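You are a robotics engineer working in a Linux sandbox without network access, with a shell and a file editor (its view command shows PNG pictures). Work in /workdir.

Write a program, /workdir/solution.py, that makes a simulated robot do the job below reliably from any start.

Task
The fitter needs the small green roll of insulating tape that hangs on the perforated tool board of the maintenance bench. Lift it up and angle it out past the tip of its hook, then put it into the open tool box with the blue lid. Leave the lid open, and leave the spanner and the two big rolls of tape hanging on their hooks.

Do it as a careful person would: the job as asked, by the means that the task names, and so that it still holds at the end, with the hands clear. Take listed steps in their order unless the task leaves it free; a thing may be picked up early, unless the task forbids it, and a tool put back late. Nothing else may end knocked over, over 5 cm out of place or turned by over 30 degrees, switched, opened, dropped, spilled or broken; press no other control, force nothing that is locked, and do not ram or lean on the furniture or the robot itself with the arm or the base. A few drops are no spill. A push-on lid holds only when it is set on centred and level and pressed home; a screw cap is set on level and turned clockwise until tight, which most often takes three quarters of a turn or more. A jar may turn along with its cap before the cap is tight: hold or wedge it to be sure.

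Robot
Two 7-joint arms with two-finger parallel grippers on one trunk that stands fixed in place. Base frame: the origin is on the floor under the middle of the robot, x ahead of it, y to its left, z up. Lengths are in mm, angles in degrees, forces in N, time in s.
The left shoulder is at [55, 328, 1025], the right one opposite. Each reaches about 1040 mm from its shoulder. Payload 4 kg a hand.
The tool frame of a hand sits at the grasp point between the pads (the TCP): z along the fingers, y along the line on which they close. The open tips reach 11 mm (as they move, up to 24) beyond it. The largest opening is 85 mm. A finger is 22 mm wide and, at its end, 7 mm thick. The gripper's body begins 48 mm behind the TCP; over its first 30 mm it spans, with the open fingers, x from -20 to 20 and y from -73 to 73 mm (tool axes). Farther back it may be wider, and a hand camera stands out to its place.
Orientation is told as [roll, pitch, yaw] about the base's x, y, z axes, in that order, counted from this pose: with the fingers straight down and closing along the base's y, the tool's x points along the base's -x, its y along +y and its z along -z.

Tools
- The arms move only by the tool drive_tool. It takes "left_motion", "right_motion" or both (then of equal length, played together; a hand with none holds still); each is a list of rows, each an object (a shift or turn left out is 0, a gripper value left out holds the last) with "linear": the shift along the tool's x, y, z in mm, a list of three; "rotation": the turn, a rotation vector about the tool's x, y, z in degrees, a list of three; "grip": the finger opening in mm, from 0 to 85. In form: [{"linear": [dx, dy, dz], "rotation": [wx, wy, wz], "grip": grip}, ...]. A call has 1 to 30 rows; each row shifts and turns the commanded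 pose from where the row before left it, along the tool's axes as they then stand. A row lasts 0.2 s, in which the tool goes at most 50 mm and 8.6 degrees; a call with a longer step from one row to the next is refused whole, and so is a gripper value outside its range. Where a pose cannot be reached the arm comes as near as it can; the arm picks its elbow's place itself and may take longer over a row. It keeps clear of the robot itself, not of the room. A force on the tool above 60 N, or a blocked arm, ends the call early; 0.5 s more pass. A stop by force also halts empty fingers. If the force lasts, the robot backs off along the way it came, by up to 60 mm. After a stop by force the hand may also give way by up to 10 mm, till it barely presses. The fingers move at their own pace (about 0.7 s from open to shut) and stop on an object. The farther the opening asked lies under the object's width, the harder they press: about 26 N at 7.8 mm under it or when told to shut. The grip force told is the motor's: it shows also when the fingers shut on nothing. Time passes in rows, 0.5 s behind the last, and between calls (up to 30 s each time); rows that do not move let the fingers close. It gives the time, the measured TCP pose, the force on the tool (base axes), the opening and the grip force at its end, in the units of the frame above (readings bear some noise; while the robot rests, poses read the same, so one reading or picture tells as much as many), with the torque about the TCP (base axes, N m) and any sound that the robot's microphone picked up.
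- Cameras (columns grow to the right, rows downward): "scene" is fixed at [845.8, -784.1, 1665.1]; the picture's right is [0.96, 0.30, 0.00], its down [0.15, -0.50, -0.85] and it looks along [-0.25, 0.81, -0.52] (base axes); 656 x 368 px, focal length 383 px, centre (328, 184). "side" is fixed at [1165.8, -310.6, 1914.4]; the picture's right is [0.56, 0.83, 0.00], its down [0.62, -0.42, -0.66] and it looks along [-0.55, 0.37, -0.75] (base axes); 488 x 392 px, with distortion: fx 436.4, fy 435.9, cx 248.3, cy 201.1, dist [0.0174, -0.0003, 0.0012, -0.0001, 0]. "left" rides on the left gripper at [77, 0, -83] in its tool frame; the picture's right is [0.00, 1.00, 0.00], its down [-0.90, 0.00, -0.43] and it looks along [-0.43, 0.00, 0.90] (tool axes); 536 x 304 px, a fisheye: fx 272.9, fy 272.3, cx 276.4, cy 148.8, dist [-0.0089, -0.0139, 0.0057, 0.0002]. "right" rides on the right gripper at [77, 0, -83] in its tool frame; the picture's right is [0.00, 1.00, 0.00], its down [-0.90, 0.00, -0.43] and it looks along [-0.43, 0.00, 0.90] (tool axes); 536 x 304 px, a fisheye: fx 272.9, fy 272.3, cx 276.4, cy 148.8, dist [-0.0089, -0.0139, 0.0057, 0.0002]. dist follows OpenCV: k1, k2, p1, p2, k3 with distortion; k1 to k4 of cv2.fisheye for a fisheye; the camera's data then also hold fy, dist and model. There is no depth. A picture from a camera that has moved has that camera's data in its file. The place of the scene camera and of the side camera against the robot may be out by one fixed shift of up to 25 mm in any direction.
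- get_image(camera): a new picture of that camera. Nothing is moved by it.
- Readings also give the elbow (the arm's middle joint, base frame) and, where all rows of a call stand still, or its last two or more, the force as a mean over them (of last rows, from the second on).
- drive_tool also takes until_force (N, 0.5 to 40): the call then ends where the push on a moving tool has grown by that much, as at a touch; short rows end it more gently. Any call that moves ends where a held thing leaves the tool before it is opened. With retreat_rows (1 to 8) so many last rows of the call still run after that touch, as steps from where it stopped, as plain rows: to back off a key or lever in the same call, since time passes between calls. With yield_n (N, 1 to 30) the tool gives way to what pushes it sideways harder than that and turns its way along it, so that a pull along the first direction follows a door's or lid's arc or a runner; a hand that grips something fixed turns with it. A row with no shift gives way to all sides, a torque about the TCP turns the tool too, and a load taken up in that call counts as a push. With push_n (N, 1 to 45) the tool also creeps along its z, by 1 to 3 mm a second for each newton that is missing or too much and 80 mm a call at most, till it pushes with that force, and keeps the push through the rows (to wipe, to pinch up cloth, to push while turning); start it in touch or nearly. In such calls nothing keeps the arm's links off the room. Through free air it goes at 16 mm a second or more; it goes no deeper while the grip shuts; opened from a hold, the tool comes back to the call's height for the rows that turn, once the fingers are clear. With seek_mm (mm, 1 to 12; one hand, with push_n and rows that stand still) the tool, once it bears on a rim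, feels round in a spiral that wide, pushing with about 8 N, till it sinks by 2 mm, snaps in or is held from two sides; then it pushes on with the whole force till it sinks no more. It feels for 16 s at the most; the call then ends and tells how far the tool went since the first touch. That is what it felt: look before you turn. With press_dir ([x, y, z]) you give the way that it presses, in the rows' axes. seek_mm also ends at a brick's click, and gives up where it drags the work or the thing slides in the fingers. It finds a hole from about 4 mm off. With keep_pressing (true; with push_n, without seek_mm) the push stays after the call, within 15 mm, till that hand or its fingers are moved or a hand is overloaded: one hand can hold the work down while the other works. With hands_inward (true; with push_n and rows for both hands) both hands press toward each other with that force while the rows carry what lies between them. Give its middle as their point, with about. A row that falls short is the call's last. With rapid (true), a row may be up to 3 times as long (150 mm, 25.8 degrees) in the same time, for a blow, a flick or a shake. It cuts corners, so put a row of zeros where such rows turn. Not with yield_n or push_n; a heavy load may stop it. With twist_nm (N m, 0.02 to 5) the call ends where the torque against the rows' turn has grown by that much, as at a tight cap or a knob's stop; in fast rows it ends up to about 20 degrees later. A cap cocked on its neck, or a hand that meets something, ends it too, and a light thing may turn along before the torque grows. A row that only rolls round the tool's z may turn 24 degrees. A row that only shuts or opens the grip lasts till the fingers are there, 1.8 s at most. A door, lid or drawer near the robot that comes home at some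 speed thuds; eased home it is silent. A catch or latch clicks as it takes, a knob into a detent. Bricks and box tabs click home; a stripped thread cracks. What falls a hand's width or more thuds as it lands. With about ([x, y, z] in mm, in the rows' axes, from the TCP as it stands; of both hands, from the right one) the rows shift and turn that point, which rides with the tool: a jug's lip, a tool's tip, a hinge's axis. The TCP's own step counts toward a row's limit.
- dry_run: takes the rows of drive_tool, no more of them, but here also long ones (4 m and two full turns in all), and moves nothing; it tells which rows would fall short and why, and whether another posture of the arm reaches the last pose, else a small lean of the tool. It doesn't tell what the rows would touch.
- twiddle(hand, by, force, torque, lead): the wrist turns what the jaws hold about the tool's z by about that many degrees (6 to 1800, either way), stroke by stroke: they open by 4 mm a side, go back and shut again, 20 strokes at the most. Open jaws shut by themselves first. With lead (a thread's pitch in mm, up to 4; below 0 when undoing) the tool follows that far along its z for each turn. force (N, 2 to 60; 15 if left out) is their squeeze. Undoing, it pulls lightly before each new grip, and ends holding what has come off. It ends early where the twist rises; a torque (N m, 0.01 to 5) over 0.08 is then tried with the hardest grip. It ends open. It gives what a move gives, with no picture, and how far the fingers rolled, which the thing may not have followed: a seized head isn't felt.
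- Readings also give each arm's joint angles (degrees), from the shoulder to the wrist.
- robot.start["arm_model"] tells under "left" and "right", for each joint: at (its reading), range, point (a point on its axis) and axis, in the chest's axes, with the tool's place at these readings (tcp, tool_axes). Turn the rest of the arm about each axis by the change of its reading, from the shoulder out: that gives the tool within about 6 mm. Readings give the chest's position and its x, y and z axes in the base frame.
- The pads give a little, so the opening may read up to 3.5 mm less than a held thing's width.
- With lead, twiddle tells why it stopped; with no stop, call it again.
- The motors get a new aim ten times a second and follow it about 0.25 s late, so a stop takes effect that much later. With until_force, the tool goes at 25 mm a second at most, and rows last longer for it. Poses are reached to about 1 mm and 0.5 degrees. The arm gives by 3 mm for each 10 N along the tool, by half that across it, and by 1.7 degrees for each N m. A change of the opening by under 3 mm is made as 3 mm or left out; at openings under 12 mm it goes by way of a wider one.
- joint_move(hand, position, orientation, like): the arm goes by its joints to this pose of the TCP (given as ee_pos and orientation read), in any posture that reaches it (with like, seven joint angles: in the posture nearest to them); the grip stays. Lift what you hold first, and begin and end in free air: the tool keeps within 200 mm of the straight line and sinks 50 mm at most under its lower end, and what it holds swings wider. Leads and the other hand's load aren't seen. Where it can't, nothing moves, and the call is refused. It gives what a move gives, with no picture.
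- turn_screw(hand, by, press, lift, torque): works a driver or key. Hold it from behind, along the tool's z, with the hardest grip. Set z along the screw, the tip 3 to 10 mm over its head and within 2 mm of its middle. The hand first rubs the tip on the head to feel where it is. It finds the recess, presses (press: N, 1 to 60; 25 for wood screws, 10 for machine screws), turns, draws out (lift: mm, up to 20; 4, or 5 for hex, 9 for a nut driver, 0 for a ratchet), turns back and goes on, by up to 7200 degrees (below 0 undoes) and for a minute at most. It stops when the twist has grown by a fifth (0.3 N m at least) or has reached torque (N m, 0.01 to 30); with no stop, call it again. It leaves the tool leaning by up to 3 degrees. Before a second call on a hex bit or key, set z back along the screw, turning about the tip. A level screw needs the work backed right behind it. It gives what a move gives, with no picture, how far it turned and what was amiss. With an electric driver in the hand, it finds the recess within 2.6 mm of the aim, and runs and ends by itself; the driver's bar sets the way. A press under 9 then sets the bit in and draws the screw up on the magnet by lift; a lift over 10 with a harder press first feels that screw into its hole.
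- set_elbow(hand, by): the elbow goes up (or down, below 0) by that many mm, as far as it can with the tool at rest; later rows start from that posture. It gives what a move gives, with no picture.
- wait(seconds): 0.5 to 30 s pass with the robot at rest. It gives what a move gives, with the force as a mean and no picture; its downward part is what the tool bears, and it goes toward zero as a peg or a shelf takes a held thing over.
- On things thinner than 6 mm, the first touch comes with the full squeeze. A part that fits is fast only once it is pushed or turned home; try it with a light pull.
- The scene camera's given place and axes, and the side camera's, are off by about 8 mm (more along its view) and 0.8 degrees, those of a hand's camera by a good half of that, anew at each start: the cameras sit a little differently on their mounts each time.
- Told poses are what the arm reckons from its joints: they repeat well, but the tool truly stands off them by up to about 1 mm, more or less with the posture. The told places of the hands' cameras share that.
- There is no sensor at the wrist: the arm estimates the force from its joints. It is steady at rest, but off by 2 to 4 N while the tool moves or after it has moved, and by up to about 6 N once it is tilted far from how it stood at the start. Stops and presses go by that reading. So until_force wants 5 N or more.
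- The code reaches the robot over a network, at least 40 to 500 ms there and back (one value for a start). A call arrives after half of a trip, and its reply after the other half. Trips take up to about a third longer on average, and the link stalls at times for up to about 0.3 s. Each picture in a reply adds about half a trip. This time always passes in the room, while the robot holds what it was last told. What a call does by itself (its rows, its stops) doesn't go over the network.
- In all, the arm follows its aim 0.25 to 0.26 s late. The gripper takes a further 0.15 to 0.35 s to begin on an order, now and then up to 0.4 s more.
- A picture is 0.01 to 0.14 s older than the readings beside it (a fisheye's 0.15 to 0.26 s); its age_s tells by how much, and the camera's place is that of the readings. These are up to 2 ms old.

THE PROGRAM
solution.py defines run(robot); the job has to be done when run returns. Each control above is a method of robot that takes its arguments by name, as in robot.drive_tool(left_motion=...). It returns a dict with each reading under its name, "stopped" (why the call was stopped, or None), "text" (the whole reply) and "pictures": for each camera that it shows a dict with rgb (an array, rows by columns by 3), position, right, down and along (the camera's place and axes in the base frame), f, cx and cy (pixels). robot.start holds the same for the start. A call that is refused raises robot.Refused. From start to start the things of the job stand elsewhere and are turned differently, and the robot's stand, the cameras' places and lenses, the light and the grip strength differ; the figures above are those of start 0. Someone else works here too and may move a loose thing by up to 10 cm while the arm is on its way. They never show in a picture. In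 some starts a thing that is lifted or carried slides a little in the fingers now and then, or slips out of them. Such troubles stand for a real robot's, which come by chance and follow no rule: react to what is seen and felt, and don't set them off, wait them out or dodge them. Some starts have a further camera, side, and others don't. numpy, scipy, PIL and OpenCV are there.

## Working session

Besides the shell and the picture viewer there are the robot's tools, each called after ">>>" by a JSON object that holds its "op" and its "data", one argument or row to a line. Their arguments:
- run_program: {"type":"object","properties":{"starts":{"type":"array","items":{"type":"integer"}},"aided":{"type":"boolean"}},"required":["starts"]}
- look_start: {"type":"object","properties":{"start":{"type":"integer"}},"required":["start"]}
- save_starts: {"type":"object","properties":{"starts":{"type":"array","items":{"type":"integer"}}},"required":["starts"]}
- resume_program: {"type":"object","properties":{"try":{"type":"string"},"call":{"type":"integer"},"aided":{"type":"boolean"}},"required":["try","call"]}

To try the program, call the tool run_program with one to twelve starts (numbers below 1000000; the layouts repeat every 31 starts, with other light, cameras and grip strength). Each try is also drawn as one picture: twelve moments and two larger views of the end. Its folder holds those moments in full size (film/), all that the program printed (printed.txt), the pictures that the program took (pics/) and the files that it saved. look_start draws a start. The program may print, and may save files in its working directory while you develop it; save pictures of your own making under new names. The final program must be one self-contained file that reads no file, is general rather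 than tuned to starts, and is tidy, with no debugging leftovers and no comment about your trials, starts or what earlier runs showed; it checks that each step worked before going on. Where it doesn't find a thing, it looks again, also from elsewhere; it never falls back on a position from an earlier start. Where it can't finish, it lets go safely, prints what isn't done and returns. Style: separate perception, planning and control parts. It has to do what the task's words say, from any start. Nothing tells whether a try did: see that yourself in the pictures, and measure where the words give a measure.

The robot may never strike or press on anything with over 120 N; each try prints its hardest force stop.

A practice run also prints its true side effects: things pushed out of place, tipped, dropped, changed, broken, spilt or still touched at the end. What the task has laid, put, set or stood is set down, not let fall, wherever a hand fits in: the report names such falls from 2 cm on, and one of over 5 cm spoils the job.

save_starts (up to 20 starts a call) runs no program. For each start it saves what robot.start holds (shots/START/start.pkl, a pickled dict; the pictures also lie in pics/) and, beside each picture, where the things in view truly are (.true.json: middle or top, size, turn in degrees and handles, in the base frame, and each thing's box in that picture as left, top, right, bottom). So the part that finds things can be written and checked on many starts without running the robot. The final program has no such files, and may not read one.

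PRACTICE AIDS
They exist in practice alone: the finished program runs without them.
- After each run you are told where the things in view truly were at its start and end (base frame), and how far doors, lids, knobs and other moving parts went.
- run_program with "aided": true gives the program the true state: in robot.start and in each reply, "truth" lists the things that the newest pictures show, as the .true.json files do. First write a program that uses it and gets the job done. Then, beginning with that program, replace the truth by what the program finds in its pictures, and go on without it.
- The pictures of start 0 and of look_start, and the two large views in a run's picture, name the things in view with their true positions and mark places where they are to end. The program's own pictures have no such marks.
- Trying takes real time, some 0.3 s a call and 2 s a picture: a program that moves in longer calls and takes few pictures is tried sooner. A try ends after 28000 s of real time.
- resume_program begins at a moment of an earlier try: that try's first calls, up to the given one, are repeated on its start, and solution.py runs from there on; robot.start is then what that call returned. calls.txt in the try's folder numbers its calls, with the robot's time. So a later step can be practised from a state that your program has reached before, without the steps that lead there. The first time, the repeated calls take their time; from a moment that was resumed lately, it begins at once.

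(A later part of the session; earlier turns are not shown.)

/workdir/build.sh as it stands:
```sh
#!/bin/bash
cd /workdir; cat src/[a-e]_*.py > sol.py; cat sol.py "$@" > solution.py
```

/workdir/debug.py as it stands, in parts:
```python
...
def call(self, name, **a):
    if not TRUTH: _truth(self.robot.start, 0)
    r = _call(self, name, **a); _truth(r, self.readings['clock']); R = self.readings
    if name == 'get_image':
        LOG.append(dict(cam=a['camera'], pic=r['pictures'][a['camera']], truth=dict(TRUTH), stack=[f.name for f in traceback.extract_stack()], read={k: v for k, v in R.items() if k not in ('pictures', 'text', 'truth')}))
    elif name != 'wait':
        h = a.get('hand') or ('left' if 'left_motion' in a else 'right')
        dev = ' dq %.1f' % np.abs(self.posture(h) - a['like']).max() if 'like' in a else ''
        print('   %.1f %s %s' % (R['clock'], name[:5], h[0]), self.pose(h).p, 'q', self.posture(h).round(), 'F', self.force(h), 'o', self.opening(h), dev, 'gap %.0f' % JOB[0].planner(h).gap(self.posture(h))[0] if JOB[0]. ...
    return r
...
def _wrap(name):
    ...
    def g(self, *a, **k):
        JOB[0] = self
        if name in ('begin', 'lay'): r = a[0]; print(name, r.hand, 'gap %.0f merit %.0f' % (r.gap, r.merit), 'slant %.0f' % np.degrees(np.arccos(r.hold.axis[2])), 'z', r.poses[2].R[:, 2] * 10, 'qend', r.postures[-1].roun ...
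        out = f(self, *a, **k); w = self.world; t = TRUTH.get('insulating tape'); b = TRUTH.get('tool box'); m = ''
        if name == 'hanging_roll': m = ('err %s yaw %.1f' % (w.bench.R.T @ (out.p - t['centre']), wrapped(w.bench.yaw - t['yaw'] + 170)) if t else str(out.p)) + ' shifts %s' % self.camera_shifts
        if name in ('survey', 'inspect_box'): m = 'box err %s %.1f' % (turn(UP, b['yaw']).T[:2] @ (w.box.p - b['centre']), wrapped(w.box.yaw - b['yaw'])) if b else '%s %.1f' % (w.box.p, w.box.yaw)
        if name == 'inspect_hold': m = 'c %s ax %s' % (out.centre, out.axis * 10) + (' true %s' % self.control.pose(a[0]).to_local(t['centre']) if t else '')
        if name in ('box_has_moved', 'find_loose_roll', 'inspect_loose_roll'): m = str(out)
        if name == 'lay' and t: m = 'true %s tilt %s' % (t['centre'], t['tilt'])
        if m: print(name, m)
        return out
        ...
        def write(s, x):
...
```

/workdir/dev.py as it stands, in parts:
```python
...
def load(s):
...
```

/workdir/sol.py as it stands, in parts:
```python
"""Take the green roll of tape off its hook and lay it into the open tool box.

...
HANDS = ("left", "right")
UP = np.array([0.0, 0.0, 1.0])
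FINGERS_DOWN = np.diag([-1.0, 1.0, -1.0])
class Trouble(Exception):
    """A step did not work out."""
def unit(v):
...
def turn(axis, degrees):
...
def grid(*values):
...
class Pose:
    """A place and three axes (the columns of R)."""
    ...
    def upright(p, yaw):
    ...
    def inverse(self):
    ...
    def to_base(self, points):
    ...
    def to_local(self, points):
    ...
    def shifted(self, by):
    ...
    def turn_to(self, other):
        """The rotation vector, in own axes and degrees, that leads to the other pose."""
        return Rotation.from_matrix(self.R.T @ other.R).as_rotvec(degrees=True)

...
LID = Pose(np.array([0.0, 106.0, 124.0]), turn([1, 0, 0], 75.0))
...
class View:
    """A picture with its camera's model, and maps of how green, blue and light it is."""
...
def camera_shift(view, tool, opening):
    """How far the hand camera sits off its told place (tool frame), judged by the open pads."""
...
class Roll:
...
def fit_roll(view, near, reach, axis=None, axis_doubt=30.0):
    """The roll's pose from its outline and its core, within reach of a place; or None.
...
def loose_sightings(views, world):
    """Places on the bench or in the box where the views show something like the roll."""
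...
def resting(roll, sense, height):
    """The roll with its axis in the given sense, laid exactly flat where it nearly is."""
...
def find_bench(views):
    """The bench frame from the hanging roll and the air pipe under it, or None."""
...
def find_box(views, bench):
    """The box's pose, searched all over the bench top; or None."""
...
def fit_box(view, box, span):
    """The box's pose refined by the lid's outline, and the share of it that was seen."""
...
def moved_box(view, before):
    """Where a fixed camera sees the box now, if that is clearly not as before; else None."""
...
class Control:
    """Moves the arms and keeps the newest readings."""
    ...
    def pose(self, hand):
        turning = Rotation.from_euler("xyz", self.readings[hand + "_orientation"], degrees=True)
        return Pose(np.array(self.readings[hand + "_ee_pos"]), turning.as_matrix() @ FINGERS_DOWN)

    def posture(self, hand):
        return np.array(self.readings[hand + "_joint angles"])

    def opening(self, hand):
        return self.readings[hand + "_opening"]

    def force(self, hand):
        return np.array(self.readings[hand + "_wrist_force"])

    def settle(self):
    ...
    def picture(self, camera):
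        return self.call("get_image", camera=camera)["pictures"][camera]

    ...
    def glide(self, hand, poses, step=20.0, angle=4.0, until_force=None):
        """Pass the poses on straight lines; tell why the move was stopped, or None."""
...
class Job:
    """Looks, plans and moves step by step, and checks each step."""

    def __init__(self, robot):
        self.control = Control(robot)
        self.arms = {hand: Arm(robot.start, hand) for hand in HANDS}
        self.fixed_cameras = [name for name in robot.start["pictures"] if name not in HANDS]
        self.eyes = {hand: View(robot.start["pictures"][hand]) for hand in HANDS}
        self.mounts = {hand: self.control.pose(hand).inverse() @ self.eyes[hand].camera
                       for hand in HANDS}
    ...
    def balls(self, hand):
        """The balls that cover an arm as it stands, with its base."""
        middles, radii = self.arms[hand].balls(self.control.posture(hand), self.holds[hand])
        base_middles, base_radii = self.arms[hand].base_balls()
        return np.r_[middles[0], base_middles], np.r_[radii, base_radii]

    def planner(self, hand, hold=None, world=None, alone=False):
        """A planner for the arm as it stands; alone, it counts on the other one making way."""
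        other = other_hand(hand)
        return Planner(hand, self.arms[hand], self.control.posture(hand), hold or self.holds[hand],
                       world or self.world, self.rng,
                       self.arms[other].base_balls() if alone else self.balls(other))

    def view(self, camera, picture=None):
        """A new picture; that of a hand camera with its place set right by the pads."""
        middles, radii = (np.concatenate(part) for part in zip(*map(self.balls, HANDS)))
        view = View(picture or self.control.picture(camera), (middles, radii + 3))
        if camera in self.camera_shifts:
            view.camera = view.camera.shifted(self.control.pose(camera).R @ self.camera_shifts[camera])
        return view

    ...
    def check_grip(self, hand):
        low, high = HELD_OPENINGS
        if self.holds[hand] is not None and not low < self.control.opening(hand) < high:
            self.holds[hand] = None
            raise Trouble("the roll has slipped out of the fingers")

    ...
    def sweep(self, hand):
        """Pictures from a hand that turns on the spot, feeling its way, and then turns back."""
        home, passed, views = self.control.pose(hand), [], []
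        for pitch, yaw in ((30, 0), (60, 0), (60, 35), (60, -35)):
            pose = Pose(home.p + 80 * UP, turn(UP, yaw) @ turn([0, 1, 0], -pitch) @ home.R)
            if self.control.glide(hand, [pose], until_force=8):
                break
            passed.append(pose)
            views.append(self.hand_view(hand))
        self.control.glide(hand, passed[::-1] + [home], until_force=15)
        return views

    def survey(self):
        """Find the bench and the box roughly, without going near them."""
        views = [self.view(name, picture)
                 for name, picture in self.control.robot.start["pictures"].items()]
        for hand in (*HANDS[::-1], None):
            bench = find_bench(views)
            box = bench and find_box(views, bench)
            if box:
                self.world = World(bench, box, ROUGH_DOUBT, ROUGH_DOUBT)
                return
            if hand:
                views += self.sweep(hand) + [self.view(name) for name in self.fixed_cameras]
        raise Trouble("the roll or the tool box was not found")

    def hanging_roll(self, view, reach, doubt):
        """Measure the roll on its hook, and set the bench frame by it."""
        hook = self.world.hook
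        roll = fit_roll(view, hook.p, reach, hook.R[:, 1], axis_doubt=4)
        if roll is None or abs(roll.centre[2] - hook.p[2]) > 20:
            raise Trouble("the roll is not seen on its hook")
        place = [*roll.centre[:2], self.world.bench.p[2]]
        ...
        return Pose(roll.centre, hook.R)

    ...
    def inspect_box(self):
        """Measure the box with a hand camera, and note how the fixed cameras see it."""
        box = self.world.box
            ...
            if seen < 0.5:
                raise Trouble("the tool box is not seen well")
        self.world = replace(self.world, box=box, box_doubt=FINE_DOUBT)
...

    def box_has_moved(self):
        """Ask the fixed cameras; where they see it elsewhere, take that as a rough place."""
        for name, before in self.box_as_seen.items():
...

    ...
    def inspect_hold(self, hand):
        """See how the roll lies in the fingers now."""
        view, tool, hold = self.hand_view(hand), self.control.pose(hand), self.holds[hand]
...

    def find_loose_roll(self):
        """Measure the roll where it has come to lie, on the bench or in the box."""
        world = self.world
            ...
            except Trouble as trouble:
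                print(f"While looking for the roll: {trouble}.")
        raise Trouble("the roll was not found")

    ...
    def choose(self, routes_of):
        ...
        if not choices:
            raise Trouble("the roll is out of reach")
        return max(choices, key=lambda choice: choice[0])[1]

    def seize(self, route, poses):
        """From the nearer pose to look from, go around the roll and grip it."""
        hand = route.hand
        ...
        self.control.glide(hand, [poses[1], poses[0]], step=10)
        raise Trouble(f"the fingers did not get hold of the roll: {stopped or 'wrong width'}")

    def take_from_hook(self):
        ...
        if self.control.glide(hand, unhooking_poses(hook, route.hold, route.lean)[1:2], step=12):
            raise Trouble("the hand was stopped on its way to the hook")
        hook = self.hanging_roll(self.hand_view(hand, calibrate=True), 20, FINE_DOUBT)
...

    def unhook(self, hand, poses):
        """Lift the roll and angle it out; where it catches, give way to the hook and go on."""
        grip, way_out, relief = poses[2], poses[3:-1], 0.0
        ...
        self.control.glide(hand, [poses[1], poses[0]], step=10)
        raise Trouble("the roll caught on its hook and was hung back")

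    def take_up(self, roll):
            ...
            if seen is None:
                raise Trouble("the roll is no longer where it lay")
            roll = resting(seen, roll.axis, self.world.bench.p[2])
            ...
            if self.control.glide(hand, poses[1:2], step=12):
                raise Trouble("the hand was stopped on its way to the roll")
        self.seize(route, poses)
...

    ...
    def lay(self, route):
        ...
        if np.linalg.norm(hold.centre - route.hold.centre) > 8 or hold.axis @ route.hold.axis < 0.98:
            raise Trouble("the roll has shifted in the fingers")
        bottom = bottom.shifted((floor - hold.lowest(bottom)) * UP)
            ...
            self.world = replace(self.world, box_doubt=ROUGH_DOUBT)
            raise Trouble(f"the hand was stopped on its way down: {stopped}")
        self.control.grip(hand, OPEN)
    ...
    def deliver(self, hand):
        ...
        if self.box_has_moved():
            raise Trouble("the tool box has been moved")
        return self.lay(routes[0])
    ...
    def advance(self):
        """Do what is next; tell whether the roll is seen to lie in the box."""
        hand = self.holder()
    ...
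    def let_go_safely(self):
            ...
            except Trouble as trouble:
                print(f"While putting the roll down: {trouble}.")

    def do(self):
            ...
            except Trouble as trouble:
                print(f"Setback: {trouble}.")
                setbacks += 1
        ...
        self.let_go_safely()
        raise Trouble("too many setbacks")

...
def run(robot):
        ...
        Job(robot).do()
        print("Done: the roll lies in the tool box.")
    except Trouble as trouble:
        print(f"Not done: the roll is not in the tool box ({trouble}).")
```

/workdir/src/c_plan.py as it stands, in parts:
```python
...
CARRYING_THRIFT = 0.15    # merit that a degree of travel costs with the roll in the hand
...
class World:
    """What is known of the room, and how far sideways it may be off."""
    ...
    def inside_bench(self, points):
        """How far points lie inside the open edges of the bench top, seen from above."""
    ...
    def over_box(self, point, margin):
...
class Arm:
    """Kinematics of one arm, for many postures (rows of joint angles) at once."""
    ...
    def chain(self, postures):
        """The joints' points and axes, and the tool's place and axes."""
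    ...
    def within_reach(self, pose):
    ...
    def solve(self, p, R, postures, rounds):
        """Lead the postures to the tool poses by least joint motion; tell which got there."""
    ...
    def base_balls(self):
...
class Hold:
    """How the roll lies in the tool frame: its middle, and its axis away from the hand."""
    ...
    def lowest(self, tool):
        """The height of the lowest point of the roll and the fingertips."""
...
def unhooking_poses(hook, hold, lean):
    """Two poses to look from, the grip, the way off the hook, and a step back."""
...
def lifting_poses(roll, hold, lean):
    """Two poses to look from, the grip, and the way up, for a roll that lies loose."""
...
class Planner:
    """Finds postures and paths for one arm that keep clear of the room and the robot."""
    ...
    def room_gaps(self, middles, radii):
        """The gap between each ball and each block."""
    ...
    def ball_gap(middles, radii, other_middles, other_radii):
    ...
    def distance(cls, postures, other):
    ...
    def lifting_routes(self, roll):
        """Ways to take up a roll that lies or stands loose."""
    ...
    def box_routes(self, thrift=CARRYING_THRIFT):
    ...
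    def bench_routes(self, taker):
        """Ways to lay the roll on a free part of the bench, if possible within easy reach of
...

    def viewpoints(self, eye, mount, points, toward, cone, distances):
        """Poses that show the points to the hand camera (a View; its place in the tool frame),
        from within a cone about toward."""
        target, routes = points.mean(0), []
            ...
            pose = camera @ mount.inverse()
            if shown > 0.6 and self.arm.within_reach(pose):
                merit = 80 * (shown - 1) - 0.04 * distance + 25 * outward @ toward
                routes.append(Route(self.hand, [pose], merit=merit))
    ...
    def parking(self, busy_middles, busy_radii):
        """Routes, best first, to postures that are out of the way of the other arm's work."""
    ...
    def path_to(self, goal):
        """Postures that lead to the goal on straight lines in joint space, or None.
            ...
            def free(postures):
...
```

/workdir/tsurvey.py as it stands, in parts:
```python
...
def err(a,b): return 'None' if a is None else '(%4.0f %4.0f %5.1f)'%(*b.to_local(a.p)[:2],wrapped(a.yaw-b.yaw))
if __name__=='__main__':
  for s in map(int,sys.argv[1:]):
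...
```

```bash
cd /workdir; cat > src/e_job.py <<'EOF'


# ----------------------------------------------------------------------- job

OPEN, SQUEEZE, LET_GO = 85.0, 48.0, 76.0     # openings asked for
HELD_OPENINGS = (54.0, 66.0)                 # openings read with the roll between the pads
ROUGH_DOUBT, FINE_DOUBT = 35.0, 5.0          # of the fixed cameras, and of the hand cameras
MOST_SETBACKS = 14


class Job:
    """Looks, plans and moves step by step, and checks each step."""

    def __init__(self, robot):
        self.control = Control(robot)
        self.arms = {hand: Arm(robot.start, hand) for hand in HANDS}
        self.fixed_cameras = [name for name in robot.start["pictures"] if name not in HANDS]
        self.eyes = {hand: View(robot.start["pictures"][hand]) for hand in HANDS}
        self.mounts = {hand: self.control.pose(hand).inverse() @ self.eyes[hand].camera
                       for hand in HANDS}
        self.camera_shifts = {}
        self.box_as_seen = {}
        self.holds = dict.fromkeys(HANDS)
        self.off_hook = False
        self.world = World()
        self.rng = np.random.default_rng(0)

    # -- moving

    def balls(self, hand):
        """The balls that cover an arm as it stands, with its base."""
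        middles, radii = self.arms[hand].balls(self.control.posture(hand), self.holds[hand])
        base_middles, base_radii = self.arms[hand].base_balls()
        return np.r_[middles[0], base_middles], np.r_[radii, base_radii]

    def planner(self, hand, hold=None, alone=False):
        """A planner for the arm as it stands; alone, it counts on the other one making way."""
        other = other_hand(hand)
        return Planner(hand, self.arms[hand], self.control.posture(hand), hold or self.holds[hand],
                       self.world, self.rng,
                       self.arms[other].base_balls() if alone else self.balls(other))

    def swing(self, hand, posture, halvings=2):
        """Go one leg of a path; tell whether the arm then stands as planned."""
        arm = self.arms[hand]
        try:
            stopped = self.control.swing(hand, arm.pose(posture), posture)
        except Refusal:
            halves = (self.control.posture(hand) + posture) / 2, posture
            return halvings > 0 and all(self.swing(hand, half, halvings - 1) for half in halves)
        self.check_grip(hand)
        if stopped:
            self.doubt_box()
            raise Trouble(f"the {hand} arm was stopped on its way: {stopped}")
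        reached = self.control.posture(hand)
        (planned_balls, reached_balls), _ = arm.balls([posture, reached])
        return (np.abs(reached - posture).max() < 45
                and np.linalg.norm(reached_balls - planned_balls, axis=1).max() < 25)

    def travel(self, route):
        """Take the arm to the route's beginning on a clear path; tell whether it got there."""
        for _ in range(3):
            stops = self.planner(route.hand).path_to(route.postures[0])
            if stops is None:
                return False
            if all(self.swing(route.hand, stop) for stop in stops):
                return True
        return False

    def make_way(self, route):
        """Move the other arm aside if it is near the route; tell whether the route is free."""
        other = other_hand(route.hand)
        middles, radii = self.arms[route.hand].balls(route.postures)

        def room():
            return Planner.ball_gap(middles, radii, *self.balls(other)).min()

        if room() < 65:
            busy = middles.reshape(-1, 3), np.tile(radii, len(middles))
            any(self.travel(parking) for parking in varied(self.planner(other).parking(*busy)))
        return room() > 35

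    def begin(self, routes):
        """Go to the beginning of the best route that can be got to, and return that route."""
        for route in varied(routes):
            if self.make_way(route) and self.travel(route):
                return route
        raise Trouble("there is no clear way for the arm")

    def holder(self):
        return next((hand for hand in HANDS if self.holds[hand] is not None), None)

    def check_grip(self, hand):
        low, high = HELD_OPENINGS
        if self.holds[hand] is not None and not low < self.control.opening(hand) < high:
            self.holds[hand] = None
            raise Trouble("the roll has slipped out of the fingers")

    # -- looking

    def view(self, camera, picture=None):
        """A new picture; that of a hand camera with its place set right by the pads."""
        middles, radii = (np.concatenate(part) for part in zip(*map(self.balls, HANDS)))
        view = View(picture or self.control.picture(camera), (middles, radii + 3))
        if camera in self.camera_shifts:
            shift = self.control.pose(camera).R @ self.camera_shifts[camera]
            view.camera = view.camera.shifted(shift)
        return view

    def hand_view(self, hand):
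        """A picture from a hand at rest; with open fingers it also tells the camera's place."""
        self.control.settle()
        picture, opening = self.control.picture(hand), self.control.opening(hand)
        if opening > OPEN - 2:
            shift = camera_shift(View(picture), self.control.pose(hand), opening)
            if shift is not None:
                self.camera_shifts[hand] = shift
        return self.view(hand, picture)

    def look(self, points, toward, cone, distances, recognise, places=1):
        """Show the points to a hand camera, from so many places at most, until recognise
        finds something in the view; return that, or None."""
        tried = []
        for _ in range(places):
            routes = [route for hand in HANDS for route in self.planner(hand).viewpoints(
                self.eyes[hand], self.mounts[hand], points, toward, cone, distances, tried)]
            view = self.hand_view(self.begin(sorted(routes, key=lambda r: -r.merit)).hand)
            found = recognise(view)
            if found is not None:
                return found
            tried.append(view.camera.p)
        return None

    def sweep(self, hand):
        """Pictures from a hand that turns on the spot, feeling its way, and then turns back."""
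        home, passed, views = self.control.pose(hand), [], []
        for pitch, yaw in ((30, 0), (60, 0), (60, 35), (60, -35)):
            pose = Pose(home.p + 80 * UP, turn(UP, yaw) @ turn([0, 1, 0], -pitch) @ home.R)
            if self.control.glide(hand, [pose], until_force=8):
                break
            passed.append(pose)
            views.append(self.hand_view(hand))
        self.control.glide(hand, passed[::-1] + [home], until_force=15)
        return views

    def survey(self):
        """Find the bench and the box roughly, without going near them."""
        views = [self.view(name, picture)
                 for name, picture in self.control.robot.start["pictures"].items()]
        for hand in (*HANDS[::-1], None):
            bench = find_bench(views)
            box = bench and find_box(views, bench)
            if box:
                self.world = World(bench, box, ROUGH_DOUBT, ROUGH_DOUBT)
                return
            if hand:
                views += self.sweep(hand) + [self.view(name) for name in self.fixed_cameras]
        raise Trouble("the roll or the tool box was not found")

    def hanging_roll(self, view, reach, doubt):
        """Measure the roll on its hook and set the bench frame by it; None if it isn't there."""
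        hook = self.world.hook
        roll = fit_roll(view, hook.p, reach, hook.R[:, 1], axis_doubt=4)
        if roll is None or abs(roll.centre[2] - hook.p[2]) > 20:
            return None
        place = np.r_[roll.centre[:2], self.world.bench.p[2]]
        self.world = replace(self.world, bench=Pose(place, hook.R), bench_doubt=doubt)
        return Pose(roll.centre, hook.R)

    def inspect_hook(self):
        hook = self.world.hook
        points = hook.to_base(grid((-70, 70), [0], (-70, 70)))
        return self.look(points, -hook.R[:, 1], 58, (300, 520),
                         lambda view: self.hanging_roll(view, 110, 2 * FINE_DOUBT), places=2)

    def measured_box(self, view):
        """The box's pose from a hand camera's view; or None, with a new rough place noted."""
        box, seen = fit_box(view, self.world.box, ROUGH_DOUBT + 25)
        if seen < 0.5:
            views = [view] + [self.view(name) for name in self.fixed_cameras]
            self.world = replace(self.world, box=find_box(views, self.world.bench) or self.world.box)
            box, seen = fit_box(view, self.world.box, 50)
        return box if seen >= 0.5 else None

    def inspect_box(self):
        """Measure the box with a hand camera, and note how the fixed cameras see it."""
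        box = self.world.box
        points = (box @ LID).to_base(grid((-200, 0, 200), (0, 208), (-50, 0)))
        box = self.look(points, unit(UP - 0.25 * box.R[:, 1]), 50, (330, 560), self.measured_box, 2)
        if box is None:
            raise Trouble("the tool box is not seen well")
        self.world = replace(self.world, box=box, box_doubt=FINE_DOUBT)
        self.box_as_seen = {name: fit_box(self.view(name), box, 50)[0] for name in self.fixed_cameras}

    def doubt_box(self, rough_place=None):
        self.world = replace(self.world, box=rough_place or self.world.box, box_doubt=ROUGH_DOUBT)
        self.box_as_seen = {}

    def box_has_moved(self):
        """Ask the fixed cameras; where they see it elsewhere, take that as a rough place."""
        for name, before in self.box_as_seen.items():
            now, box = moved_box(self.view(name), before), self.world.box
            if now is not None:
                self.doubt_box(Pose.upright(box.p + now.p - before.p, box.yaw + now.yaw - before.yaw))
                return True
        return False

    def know_box(self):
        if self.world.box_doubt > FINE_DOUBT or self.box_has_moved():
            self.inspect_box()

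    def inspect_hold(self, hand):
        """See how the roll lies in the fingers now."""
        view, tool, hold = self.hand_view(hand), self.control.pose(hand), self.holds[hand]
        self.check_grip(hand)
        roll = fit_roll(view, tool.to_base(hold.centre), 35, tool.R @ hold.axis, axis_doubt=15)
        if roll is not None:
            axis = tool.R.T @ roll.axis
            self.holds[hand] = Hold(tool.to_local(roll.centre), axis * np.sign(axis @ hold.axis))
        return self.holds[hand]

    def inspect_loose_roll(self, place):
        points = place + grid((-60, 60), (-60, 60), [0])
        return self.look(points, UP, 50, (260, 480), lambda view: fit_roll(view, place, 130), 2)

    def find_loose_roll(self):
        """Measure the roll where it has come to lie, on the bench or in the box."""
        areas = self.world.bench.to_base(grid((-250, 100, 400), (-100, -480), [0]))
        for area in (None, self.world.box.p, *areas):
            try:
                if area is None:
                    views = [self.view(name) for name in (*self.fixed_cameras, *HANDS)]
                else:
                    points = area + grid((-130, 130), (-130, 130), [0])
                    views = [self.look(points, UP, 45, (400, 650), lambda view: view)]
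                for place in loose_sightings(views, self.world):
                    roll = self.inspect_loose_roll(place)
                    if roll is not None:
                        return roll
            except Trouble as trouble:
                print(f"While looking for the roll: {trouble}.")
        self.off_hook = False
        raise Trouble("the roll was not found")

    # -- taking

    def go_for_roll(self, routes_of):
        """Go with open fingers to where the best way to take the roll begins, and return it.
        A way from which the same arm gets on into the box easily is better."""
        choices = []
        for hand in HANDS:
            planner = self.planner(hand, alone=True)
            takings = routes_of(planner)
            for hold in list({id(route.hold): route.hold for route in takings}.values())[:2]:
                layings = self.planner(hand, hold, alone=True).box_routes(thrift=0)
                choices += [replace(route, merit=route.merit + onward_merit(route, layings))
                            for route in takings if route.hold is hold]
        if not choices:
            raise Trouble("the roll is out of reach")
        route = self.begin(sorted(choices, key=lambda r: -r.merit))
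        if self.control.opening(route.hand) < OPEN - 2:
            self.control.grip(route.hand, OPEN)
        if self.box_has_moved():
            raise Trouble("the tool box has been moved")
        return route

    def seize(self, route, poses):
        """From the nearer pose to look from, go around the roll and grip it."""
        hand = route.hand
        stopped = self.control.glide(hand, [poses[2]], step=5, until_force=8)
        if not stopped:
            self.control.grip(hand, SQUEEZE)
            low, high = HELD_OPENINGS
            if low < self.control.opening(hand) < high:
                self.holds[hand] = route.hold
                return
            self.control.grip(hand, OPEN)
        self.control.glide(hand, [poses[1], poses[0]], step=10)
        raise Trouble(f"the fingers did not get hold of the roll: {stopped or 'wrong width'}")

    def take_from_hook(self):
        route = self.go_for_roll(Planner.hook_routes)
        hand = route.hand
        for reach in (45, 20):
            hook = self.hanging_roll(self.hand_view(hand), reach, FINE_DOUBT)
            if hook is None:
                raise Trouble("the roll is not seen on its hook")
            poses = unhooking_poses(hook, route.hold, route.lean)
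            if reach > 20 and self.control.glide(hand, poses[1:2], step=12):
                raise Trouble("the hand was stopped on its way to the hook")
        self.seize(route, [pose.shifted(1.5 * UP) for pose in poses])
        self.unhook(hand, poses)

    def unhook(self, hand, poses):
        """Lift the roll and angle it out; where it catches, give way to the hook and go on."""
        grip, way_out = poses[2], poses[3:-1]
        done, relief = 0, 0.0
        for _ in range(4):
            before = self.control.force(hand)
            ahead = [pose.shifted(relief * UP) for pose in way_out[done:]]
            stopped = self.control.glide(hand, ahead, step=4, angle=2.5, until_force=8)
            if self.control.opening(hand) < HELD_OPENINGS[0]:
                self.control.grip(hand, OPEN)
                self.control.glide(hand, poses[:1], step=10)
                self.check_grip(hand)
            if not stopped:
                self.off_hook = True
                self.control.glide(hand, poses[-1:], step=12)
                self.check_grip(hand)
                return
            at = self.control.pose(hand).p - relief * UP
            done = max(0, int(np.argmin([np.linalg.norm(pose.p - at) for pose in way_out])) - 1)
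            relief += 3.5 * np.sign(self.control.force(hand)[2] - before[2])
        self.control.glide(hand, way_out[done::-1] + [grip], step=4, angle=2.5, until_force=15)
        self.control.grip(hand, OPEN)
        self.holds[hand] = None
        self.control.glide(hand, [poses[1], poses[0]], step=10)
        raise Trouble("the roll caught on its hook and was hung back")

    def take_up(self, roll):
        self.off_hook = True
        height = self.world.bench.p[2]
        roll = resting(roll, roll.axis, height)
        route = self.go_for_roll(lambda planner: planner.lifting_routes(roll))
        hand, sense = route.hand, route.poses[2].R @ route.hold.axis
        for reach in (45, 25):
            seen = fit_roll(self.hand_view(hand), roll.centre, reach, roll.axis)
            if seen is None:
                raise Trouble("the roll is no longer where it lay")
            roll = resting(seen, sense, height)
            poses = lifting_poses(roll, route.hold, route.lean)
            if reach > 25 and self.control.glide(hand, poses[1:2], step=12):
                raise Trouble("the hand was stopped on its way to the roll")
        self.seize(route, poses)
        self.control.glide(hand, poses[3:], step=12)
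        self.check_grip(hand)

    # -- laying

    def lay(self, route):
        """From the route's beginning lower the roll till it touches, let go and rise again;
        return the place where it was let go."""
        hand, top, bottom = route.hand, route.poses[0], route.poses[-1]
        floor = route.hold.lowest(bottom)
        hold = self.inspect_hold(hand)
        if np.linalg.norm(hold.centre - route.hold.centre) > 8 or hold.axis @ route.hold.axis < 0.98:
            raise Trouble("the roll has shifted in the fingers")
        bottom = bottom.shifted((floor - hold.lowest(bottom)) * UP)
        stopped = self.control.glide(hand, [bottom.shifted(10 * UP)], step=6, until_force=8)
        if not stopped:
            self.control.glide(hand, [bottom.shifted(-8 * UP)], step=1.2, until_force=5)
        arrived = self.control.pose(hand).p[2] < bottom.p[2] + 15
        if arrived:
            self.control.grip(hand, LET_GO)
            self.holds[hand] = None
        self.control.glide(hand, [self.control.pose(hand).shifted(25 * UP)], step=6)
        self.control.glide(hand, [top], step=15)
        self.check_grip(hand)
        if not arrived:
            self.doubt_box()
            raise Trouble(f"the hand was stopped on its way down: {stopped}")
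        self.control.grip(hand, OPEN)
        return bottom.to_base(hold.centre)

    def lay_on_bench(self, hand):
        routes = self.planner(hand, alone=True).bench_routes(self.arms[other_hand(hand)])
        if not routes:
            raise Trouble("there is no free place on the bench")
        return self.lay(self.begin(routes))

    def deliver(self, hand):
        """Lay the roll into the box; where this hold can't, on the bench to take it anew."""
        self.know_box()
        self.inspect_hold(hand)
        routes = self.planner(hand, alone=True).box_routes()
        if not routes:
            return self.lay_on_bench(hand)
        route = self.begin(routes)
        if self.box_has_moved():
            raise Trouble("the tool box has been moved")
        return self.lay(route)

    def let_go_safely(self):
        for _ in range(3):
            try:
                if self.holder() is not None:
                    self.lay_on_bench(self.holder())
            except Trouble as trouble:
                print(f"While putting the roll down: {trouble}.")

    # -- the whole

    def lies_in_box(self, roll):
        self.know_box()
        return self.world.over_box(roll.centre, 15) and roll.centre[2] < self.world.box.p[2] + 70

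    def advance(self):
        """Do what is next; tell whether the roll is seen to lie in the box."""
        hand = self.holder()
        if hand is not None:
            place = self.deliver(hand)
            roll = fit_roll(self.hand_view(hand), place, 90) or self.find_loose_roll()
        elif not self.off_hook and self.inspect_hook():
            self.know_box()
            self.take_from_hook()
            return False
        else:
            self.know_box()
            roll = self.find_loose_roll()
        if self.lies_in_box(roll):
            return True
        self.take_up(roll)
        return False

    def do(self):
        self.survey()
        setbacks = 0
        for _ in range(2 * MOST_SETBACKS):
            try:
                if self.advance():
                    return
            except Trouble as trouble:
                print(f"Setback: {trouble}.")
                setbacks += 1
                if setbacks == MOST_SETBACKS:
                    break
        self.let_go_safely()
        raise Trouble("too many setbacks")


def other_hand(hand):
    return HANDS[hand == "left"]


def run(robot):
    try:
        Job(robot).do()
        print("Done: the roll lies in the tool box.")
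    except Trouble as trouble:
        print(f"Not done: the roll is not in the tool box ({trouble}).")
EOF
python3 - <<'EOF'
def sub(p,old,new,count=1):
    s=open(p).read(); assert old in s,(p,old); open(p,'w').write(s.replace(old,new,count))
C='src/c_plan.py'
sub(C,'''    def viewpoints(self, eye, mount, points, toward, cone, distances):
        """Poses that show the points to the hand camera (a View; its place in the tool frame),
        from within a cone about toward."""''','''    def viewpoints(self, eye, mount, points, toward, cone, distances, tried):
        """Poses that show the points to the hand camera (a View; its place in the tool frame),
        from within a cone about toward, and away from the places already tried."""''')
sub(C,'''            if shown > 0.6 and self.arm.within_reach(pose):
''','''            if (shown > 0.6 and self.arm.within_reach(pose)
                    and all(np.linalg.norm(camera.p - place) > 130 for place in tried)):
''')
open(C,'a').write('''

def onward_merit(taking, layings):
    """What it is worth that one of the layings can follow this way of taking the roll."""
    if not layings:
        return 0.0
    carried = Planner.distance(np.array([route.postures[0] for route in layings]), taking.postures[-1])
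    return 60 + np.max([route.merit for route in layings] - CARRYING_THRIFT * carried)


def varied(routes, count=4):
    """The first few routes that begin in clearly different postures."""
    kept = []
    for route in routes:
        if len(kept) < count and all(
                other.hand != route.hand or Planner.distance(other.postures[0], route.postures[0]) > 30
                for other in kept):
            kept.append(route)
    return kept
''')
EOF
./build.sh debug.py
cat > mock.py <<'EOF'
"""Kinematic mock: real planning and job logic, perception replaced by truth."""
import sys,time,os; sys.path.insert(0,'/workdir')
from dev import load
import sol; from sol import *
np.set_printoptions(precision=0,suppress=True,linewidth=200)
class Refused(Exception): pass
class Mock:
    Refused=Refused
    def __init__(s,start,move=0,slips=0,seed=0,verbose=False):
        d,T=load(start); s.start=d; t,b=T['insulating tape'],T['tool box']; s.rng=np.random.default_rng(seed); s.verbose=verbose
        s.w=World(Pose.upright(t['centre'][:2]+[820],t['yaw']-170),Pose.upright(b['centre'][:2]+[820],b['yaw']))
        s.arms={h:Arm(d,h) for h in HANDS}; s.q={h:s.arms[h].rest.copy() for h in HANDS}; s.o=dict.fromkeys(HANDS,85.); s.roll=Roll(s.w.hook.p,s.w.hook.R[:,1]); s.held=None
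        s.slips=slips; s.travel=0; s.carry=0; s.mingap=999; s.n=0; s.events=[]; s.start_gap={h:s.gap(h,s.q[h][None])[0] for h in HANDS}; s.left_home=dict.fromkeys(HANDS,False)
        while move:
            a=s.rng.uniform(0,7); box=Pose.upright(s.w.box.p+move*np.array([np.cos(a),np.sin(a),0])*s.rng.uniform(.4,1),s.w.box.yaw+s.rng.uniform(-12,12))
            c=np.r_[box.to_base(grid((-200,200),(-100,100),[0])),(box@LID).to_base(grid((-200,200),[208],[-55]))]
            old=s.w.box; s.w.box=box
            if s.w.inside_bench(c[:4]).min()>-40 and s.w.bench.to_local(c)[:,1].max()<-60 and all(s.gap(h,s.q[h][None])[0]>min(10,s.start_gap[h]-1) for h in HANDS): break
            s.w.box=old; move*=0.99
    def gap(s,h,Q,work=False):
        o=other_hand(h); m,r=s.arms[o].balls(s.q[o]); P=Planner(h,s.arms[h],s.q[h],None,s.w,None,(m[0],r)); m,r=s.arms[h].balls(Q)
        room=P.room_gaps(m,r)
        if work: room[:,Arm.LINK_BALLS:,:2]=999
        return np.minimum(room.min((1,2)),P.ball_gap(m,r,*P.other_balls))
    def reply(s,stopped=None):
        r={'stopped':stopped,'clock':0}; s.n+=1
        for h in HANDS:
            p=s.arms[h].pose(s.q[h]); r.update({h+'_ee_pos':p.p,h+'_orientation':Rotation.from_matrix(p.R@FINGERS_DOWN).as_euler('xyz',degrees=True),h+'_joint angles':s.q[h],h+'_opening':s.o[h],h+'_wrist_force':np.zeros(3)})
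        return r
    def moved(s,h,Q,work):
        g=s.gap(h,Q,work)
        if s.left_home[h]: s.mingap=min(s.mingap,g.min())
        else: s.mingap=min(s.mingap,999 if g.min()>s.start_gap[h]-3 else g.min())
        s.left_home[h]|=g[-1]>30
        L=np.linalg.norm(np.diff(s.arms[h].chain(Q)[2],axis=0),axis=1).sum(); s.travel+=Planner.distance(Q[1:],Q[:-1]).sum(); s.q[h]=Q[-1]
        if s.verbose: print('   ',h[0],'work' if work else 'joint',s.arms[h].pose(Q[-1]).p,Q[-1],'gap %.0f'%g.min())
        if s.held and s.held[0]==h:
            s.carry+=L; p=s.arms[h].pose(Q[-1]); s.roll=Roll(p.to_base(s.held[1]),p.R@s.held[2])
            if s.slips and not work and s.rng.uniform()<0.5:
                s.slips-=1; s.held=None; s.o[h]=48
                while True:
                    c=np.r_[s.roll.centre[:2]+s.rng.normal(size=2)*70,829.5]; l=np.abs(s.w.box.to_local(c)[:2])-[200,100]
                    if (l.max()>35 or l.max()<-38) and s.w.inside_bench(c)>10 and s.w.bench.to_local(c)[1]<5: break
                a=s.rng.uniform(0,7)
                s.roll=Roll(c,UP) if s.rng.uniform()<0.8 else Roll(c+21.5*UP,np.array([np.cos(a),np.sin(a),0])); s.events.append('slip to bench %s box %s %s'%(s.w.bench.to_local(c)[:2],s.w.box.to_local(c)[:2],'flat' if s.roll.axis[2] else 'rim')); return 'left'
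    def joint_move(s,hand,position,orientation,like): return s.reply(s.moved(hand,np.linspace(s.q[hand],like,30),False))
    def wait(s,seconds): return s.reply()
    def drive_tool(s,left_motion=None,right_motion=None,until_force=None):
        h='left' if left_motion else 'right'; arm=s.arms[h]; Q=[s.q[h]]; p=arm.pose(Q[0])
        for row in left_motion or right_motion:
            if 'grip' in row:
                l=p.to_local(s.roll.centre); s.o[h]=row['grip']
                if row['grip']<60 and np.linalg.norm(l)<30: s.held=(h,l,p.R.T@s.roll.axis); s.o[h]=61
                elif s.held and s.held[0]==h: s.held=None; s.events.append('laid z=%.0f'%s.roll.centre[2]); s.roll=Roll(np.r_[s.roll.centre[:2],830],UP)
            if 'linear' in row:
                p=p@Pose(np.array(row['linear']),Rotation.from_rotvec(row['rotation'],degrees=True).as_matrix()); q,ok=arm.solve(p.p,p.R[None],[Q[-1]],10); Q.append(q[0])
                if not ok[0]: s.events.append('SHORT')
        if len(Q)>1: s.moved(h,np.array(Q),True)
        return s.reply()
def trial(start,**k):
    m=Mock(start,**k)
    class V:
        def __init__(s,job,c): s.camera=job.control.pose(c)@job.mounts[c] if c in HANDS else None
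    Job.view=lambda j,c,p=None:V(j,c); Job.hand_view=lambda j,h:V(j,h)
    n=lambda s:np.r_[m.rng.normal(size=2)*s,0]
    sol.find_bench=lambda v:m.w.bench.shifted(n(12)); sol.find_box=lambda v,b:m.w.box.shifted(n(12)); sol.fit_box=lambda v,b,s:(m.w.box.shifted(n(2.5)),1); sol.moved_box=lambda v,b:None
    sol.fit_roll=lambda v,near,reach,axis=None,axis_doubt=0:Roll(m.roll.centre+n(.7),m.roll.axis) if np.linalg.norm(m.roll.centre-near)<reach else None
    sol.loose_sightings=lambda v,w:[m.roll.centre+n(15)]
    sol.print=lambda x:(m.events.append(x),m.verbose and print(x))
    b=Job.begin; l=Job.lay; g=Job.go_for_roll
    def lay(j,r): m.events.append('lay %s gap %.0f tilt %.0f'%(r.hand[0],r.gap,np.degrees(np.arccos(abs(r.poses[0].R[2]@r.hold.axis))))); return l(j,r)
    def go(j,f): r=g(j,f); m.events.append('take %s sl %.0f gap %.0f'%(r.hand[0],np.degrees(np.arccos(r.hold.axis[2])),r.gap)); return r
    Job.lay=lay; Job.go_for_roll=go; t=time.time()
    try: sol.run(m)
    finally: Job.lay=l; Job.go_for_roll=g
    ev=[e for i,e in enumerate(m.events) if e not in m.events[max(0,i-1):i] and not e.startswith(('laid','Done'))]
    print(start,k.get('seed',''),'OK ' if m.events[-1].startswith('Done') else 'FAIL','calls %d travel %.0f carry %.0f mingap %.0f %.0fs |'%(m.n,m.travel,m.carry,m.mingap,time.time()-t),'; '.join(ev),flush=True)
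if __name__=='__main__':
    k=eval('dict(%s)'%sys.argv[1])
    for s in sys.argv[2:]: trial(int(s),**k)
EOF
export OMP_NUM_THREADS=1; (python3 mock.py '' $(seq 0 2 30) > m0.txt 2>&1 &  python3 mock.py '' $(seq 1 2 30) > m1.txt 2>&1; wait); cat m0.txt m1.txt | sort -n
```

```text
  def lay(j,r): m.events.append('lay %s gap %.0f tilt %.0f'%(r.hand[0],r.gap,np.degrees(np.arccos(abs(r.poses[0].R[2]@r.hold.axis))))); return l(j,r)
/workdir/mock.py:71: RuntimeWarning: invalid value encountered in arccos
0  OK  calls 30 travel 460 carry 889 mingap 19 7s | take l sl 65 gap 16; lay l gap 21 tilt 36
1  OK  calls 23 travel 285 carry 848 mingap 24 8s | take l sl 55 gap 39; lay l gap 21 tilt 24
2  OK  calls 26 travel 298 carry 1059 mingap 19 7s | take r sl 50 gap 42; lay r gap 18 tilt 16
3  OK  calls 24 travel 390 carry 838 mingap 14 7s | take l sl 50 gap 46; lay l gap 13 tilt 0
4  OK  calls 46 travel 731 carry 1831 mingap 16 15s | take l sl 55 gap 28; lay l gap 47 tilt 12; take r sl 18 gap 41; lay r gap 18 tilt nan
5  OK  calls 28 travel 312 carry 704 mingap 21 7s | take l sl 50 gap 46; lay l gap 22 tilt 24
6  OK  calls 24 travel 313 carry 1056 mingap 22 8s | take r sl 45 gap 46; lay r gap 21 tilt 16
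7  OK  calls 22 travel 309 carry 847 mingap 23 8s | take r sl 35 gap 60; lay r gap 21 tilt 10
8  OK  calls 24 travel 276 carry 609 mingap 12 5s | take r sl 40 gap 58; lay r gap 10 tilt 0
9  OK  calls 26 travel 445 carry 831 mingap 21 4s | take l sl 35 gap 56; lay l gap 16 tilt 0
10  OK  calls 33 travel 519 carry 1165 mingap 22 12s | take r sl 55 gap 39; lay r gap 22 tilt 29
11  OK  calls 28 travel 304 carry 724 mingap 26 7s | take l sl 55 gap 39; lay l gap 19 tilt 23
12  OK  calls 32 travel 580 carry 933 mingap 23 10s | take r sl 60 gap 27; lay r gap 21 tilt 29
13  OK  calls 28 travel 516 carry 930 mingap 24 8s | take r sl 55 gap 31; lay r gap 18 tilt 31
14  OK  calls 22 travel 307 carry 1064 mingap 16 6s | take r sl 40 gap 48; lay r gap 15 tilt nan
15  OK  calls 27 travel 347 carry 790 mingap 25 6s | take r sl 40 gap 58; lay r gap 23 tilt 16
16  OK  calls 21 travel 345 carry 798 mingap 23 8s | take r sl 35 gap 60; lay r gap 17 tilt 0
17  OK  calls 26 travel 417 carry 968 mingap 24 12s | take l sl 45 gap 31; lay l gap 21 tilt 16
18  OK  calls 25 travel 347 carry 797 mingap 7 6s | take l sl 50 gap 50; lay l gap 9 tilt 10
19  OK  calls 21 travel 309 carry 742 mingap 19 4s | take r sl 45 gap 55; lay r gap 14 tilt 16
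20  OK  calls 25 travel 312 carry 1078 mingap 24 6s | take r sl 45 gap 36; lay r gap 21 tilt 16
21  OK  calls 28 travel 462 carry 719 mingap 16 8s | take r sl 40 gap 39; lay r gap 14 tilt 10
22  OK  calls 22 travel 289 carry 826 mingap 9 4s | take r sl 40 gap 58; lay r gap 7 tilt 0
23  OK  calls 24 travel 387 carry 955 mingap 13 7s | take l sl 50 gap 50; lay l gap 8 tilt 12
24  OK  calls 66 travel 890 carry 879 mingap 13 132s | Setback: there is no clear way for the arm.; take l sl 45 gap 45; lay l gap 13 tilt nan
25  OK  calls 20 travel 338 carry 781 mingap 20 7s | take r sl 45 gap 39; lay r gap 18 tilt 12
26  OK  calls 20 travel 263 carry 819 mingap 20 5s | take r sl 40 gap 58; lay r gap 15 tilt nan
27  OK  calls 22 travel 301 carry 703 mingap 23 7s | take r sl 35 gap 60; lay r gap 20 tilt 10
28  OK  calls 28 travel 361 carry 988 mingap 26 9s | take l sl 40 gap 44; lay l gap 20 tilt 16
29  OK  calls 25 travel 302 carry 661 mingap 19 6s | take r sl 45 gap 35; lay r gap 21 tilt 23
30  OK  calls 19 travel 269 carry 823 mingap 24 5s | take r sl 35 gap 60; lay r gap 20 tilt 10
```

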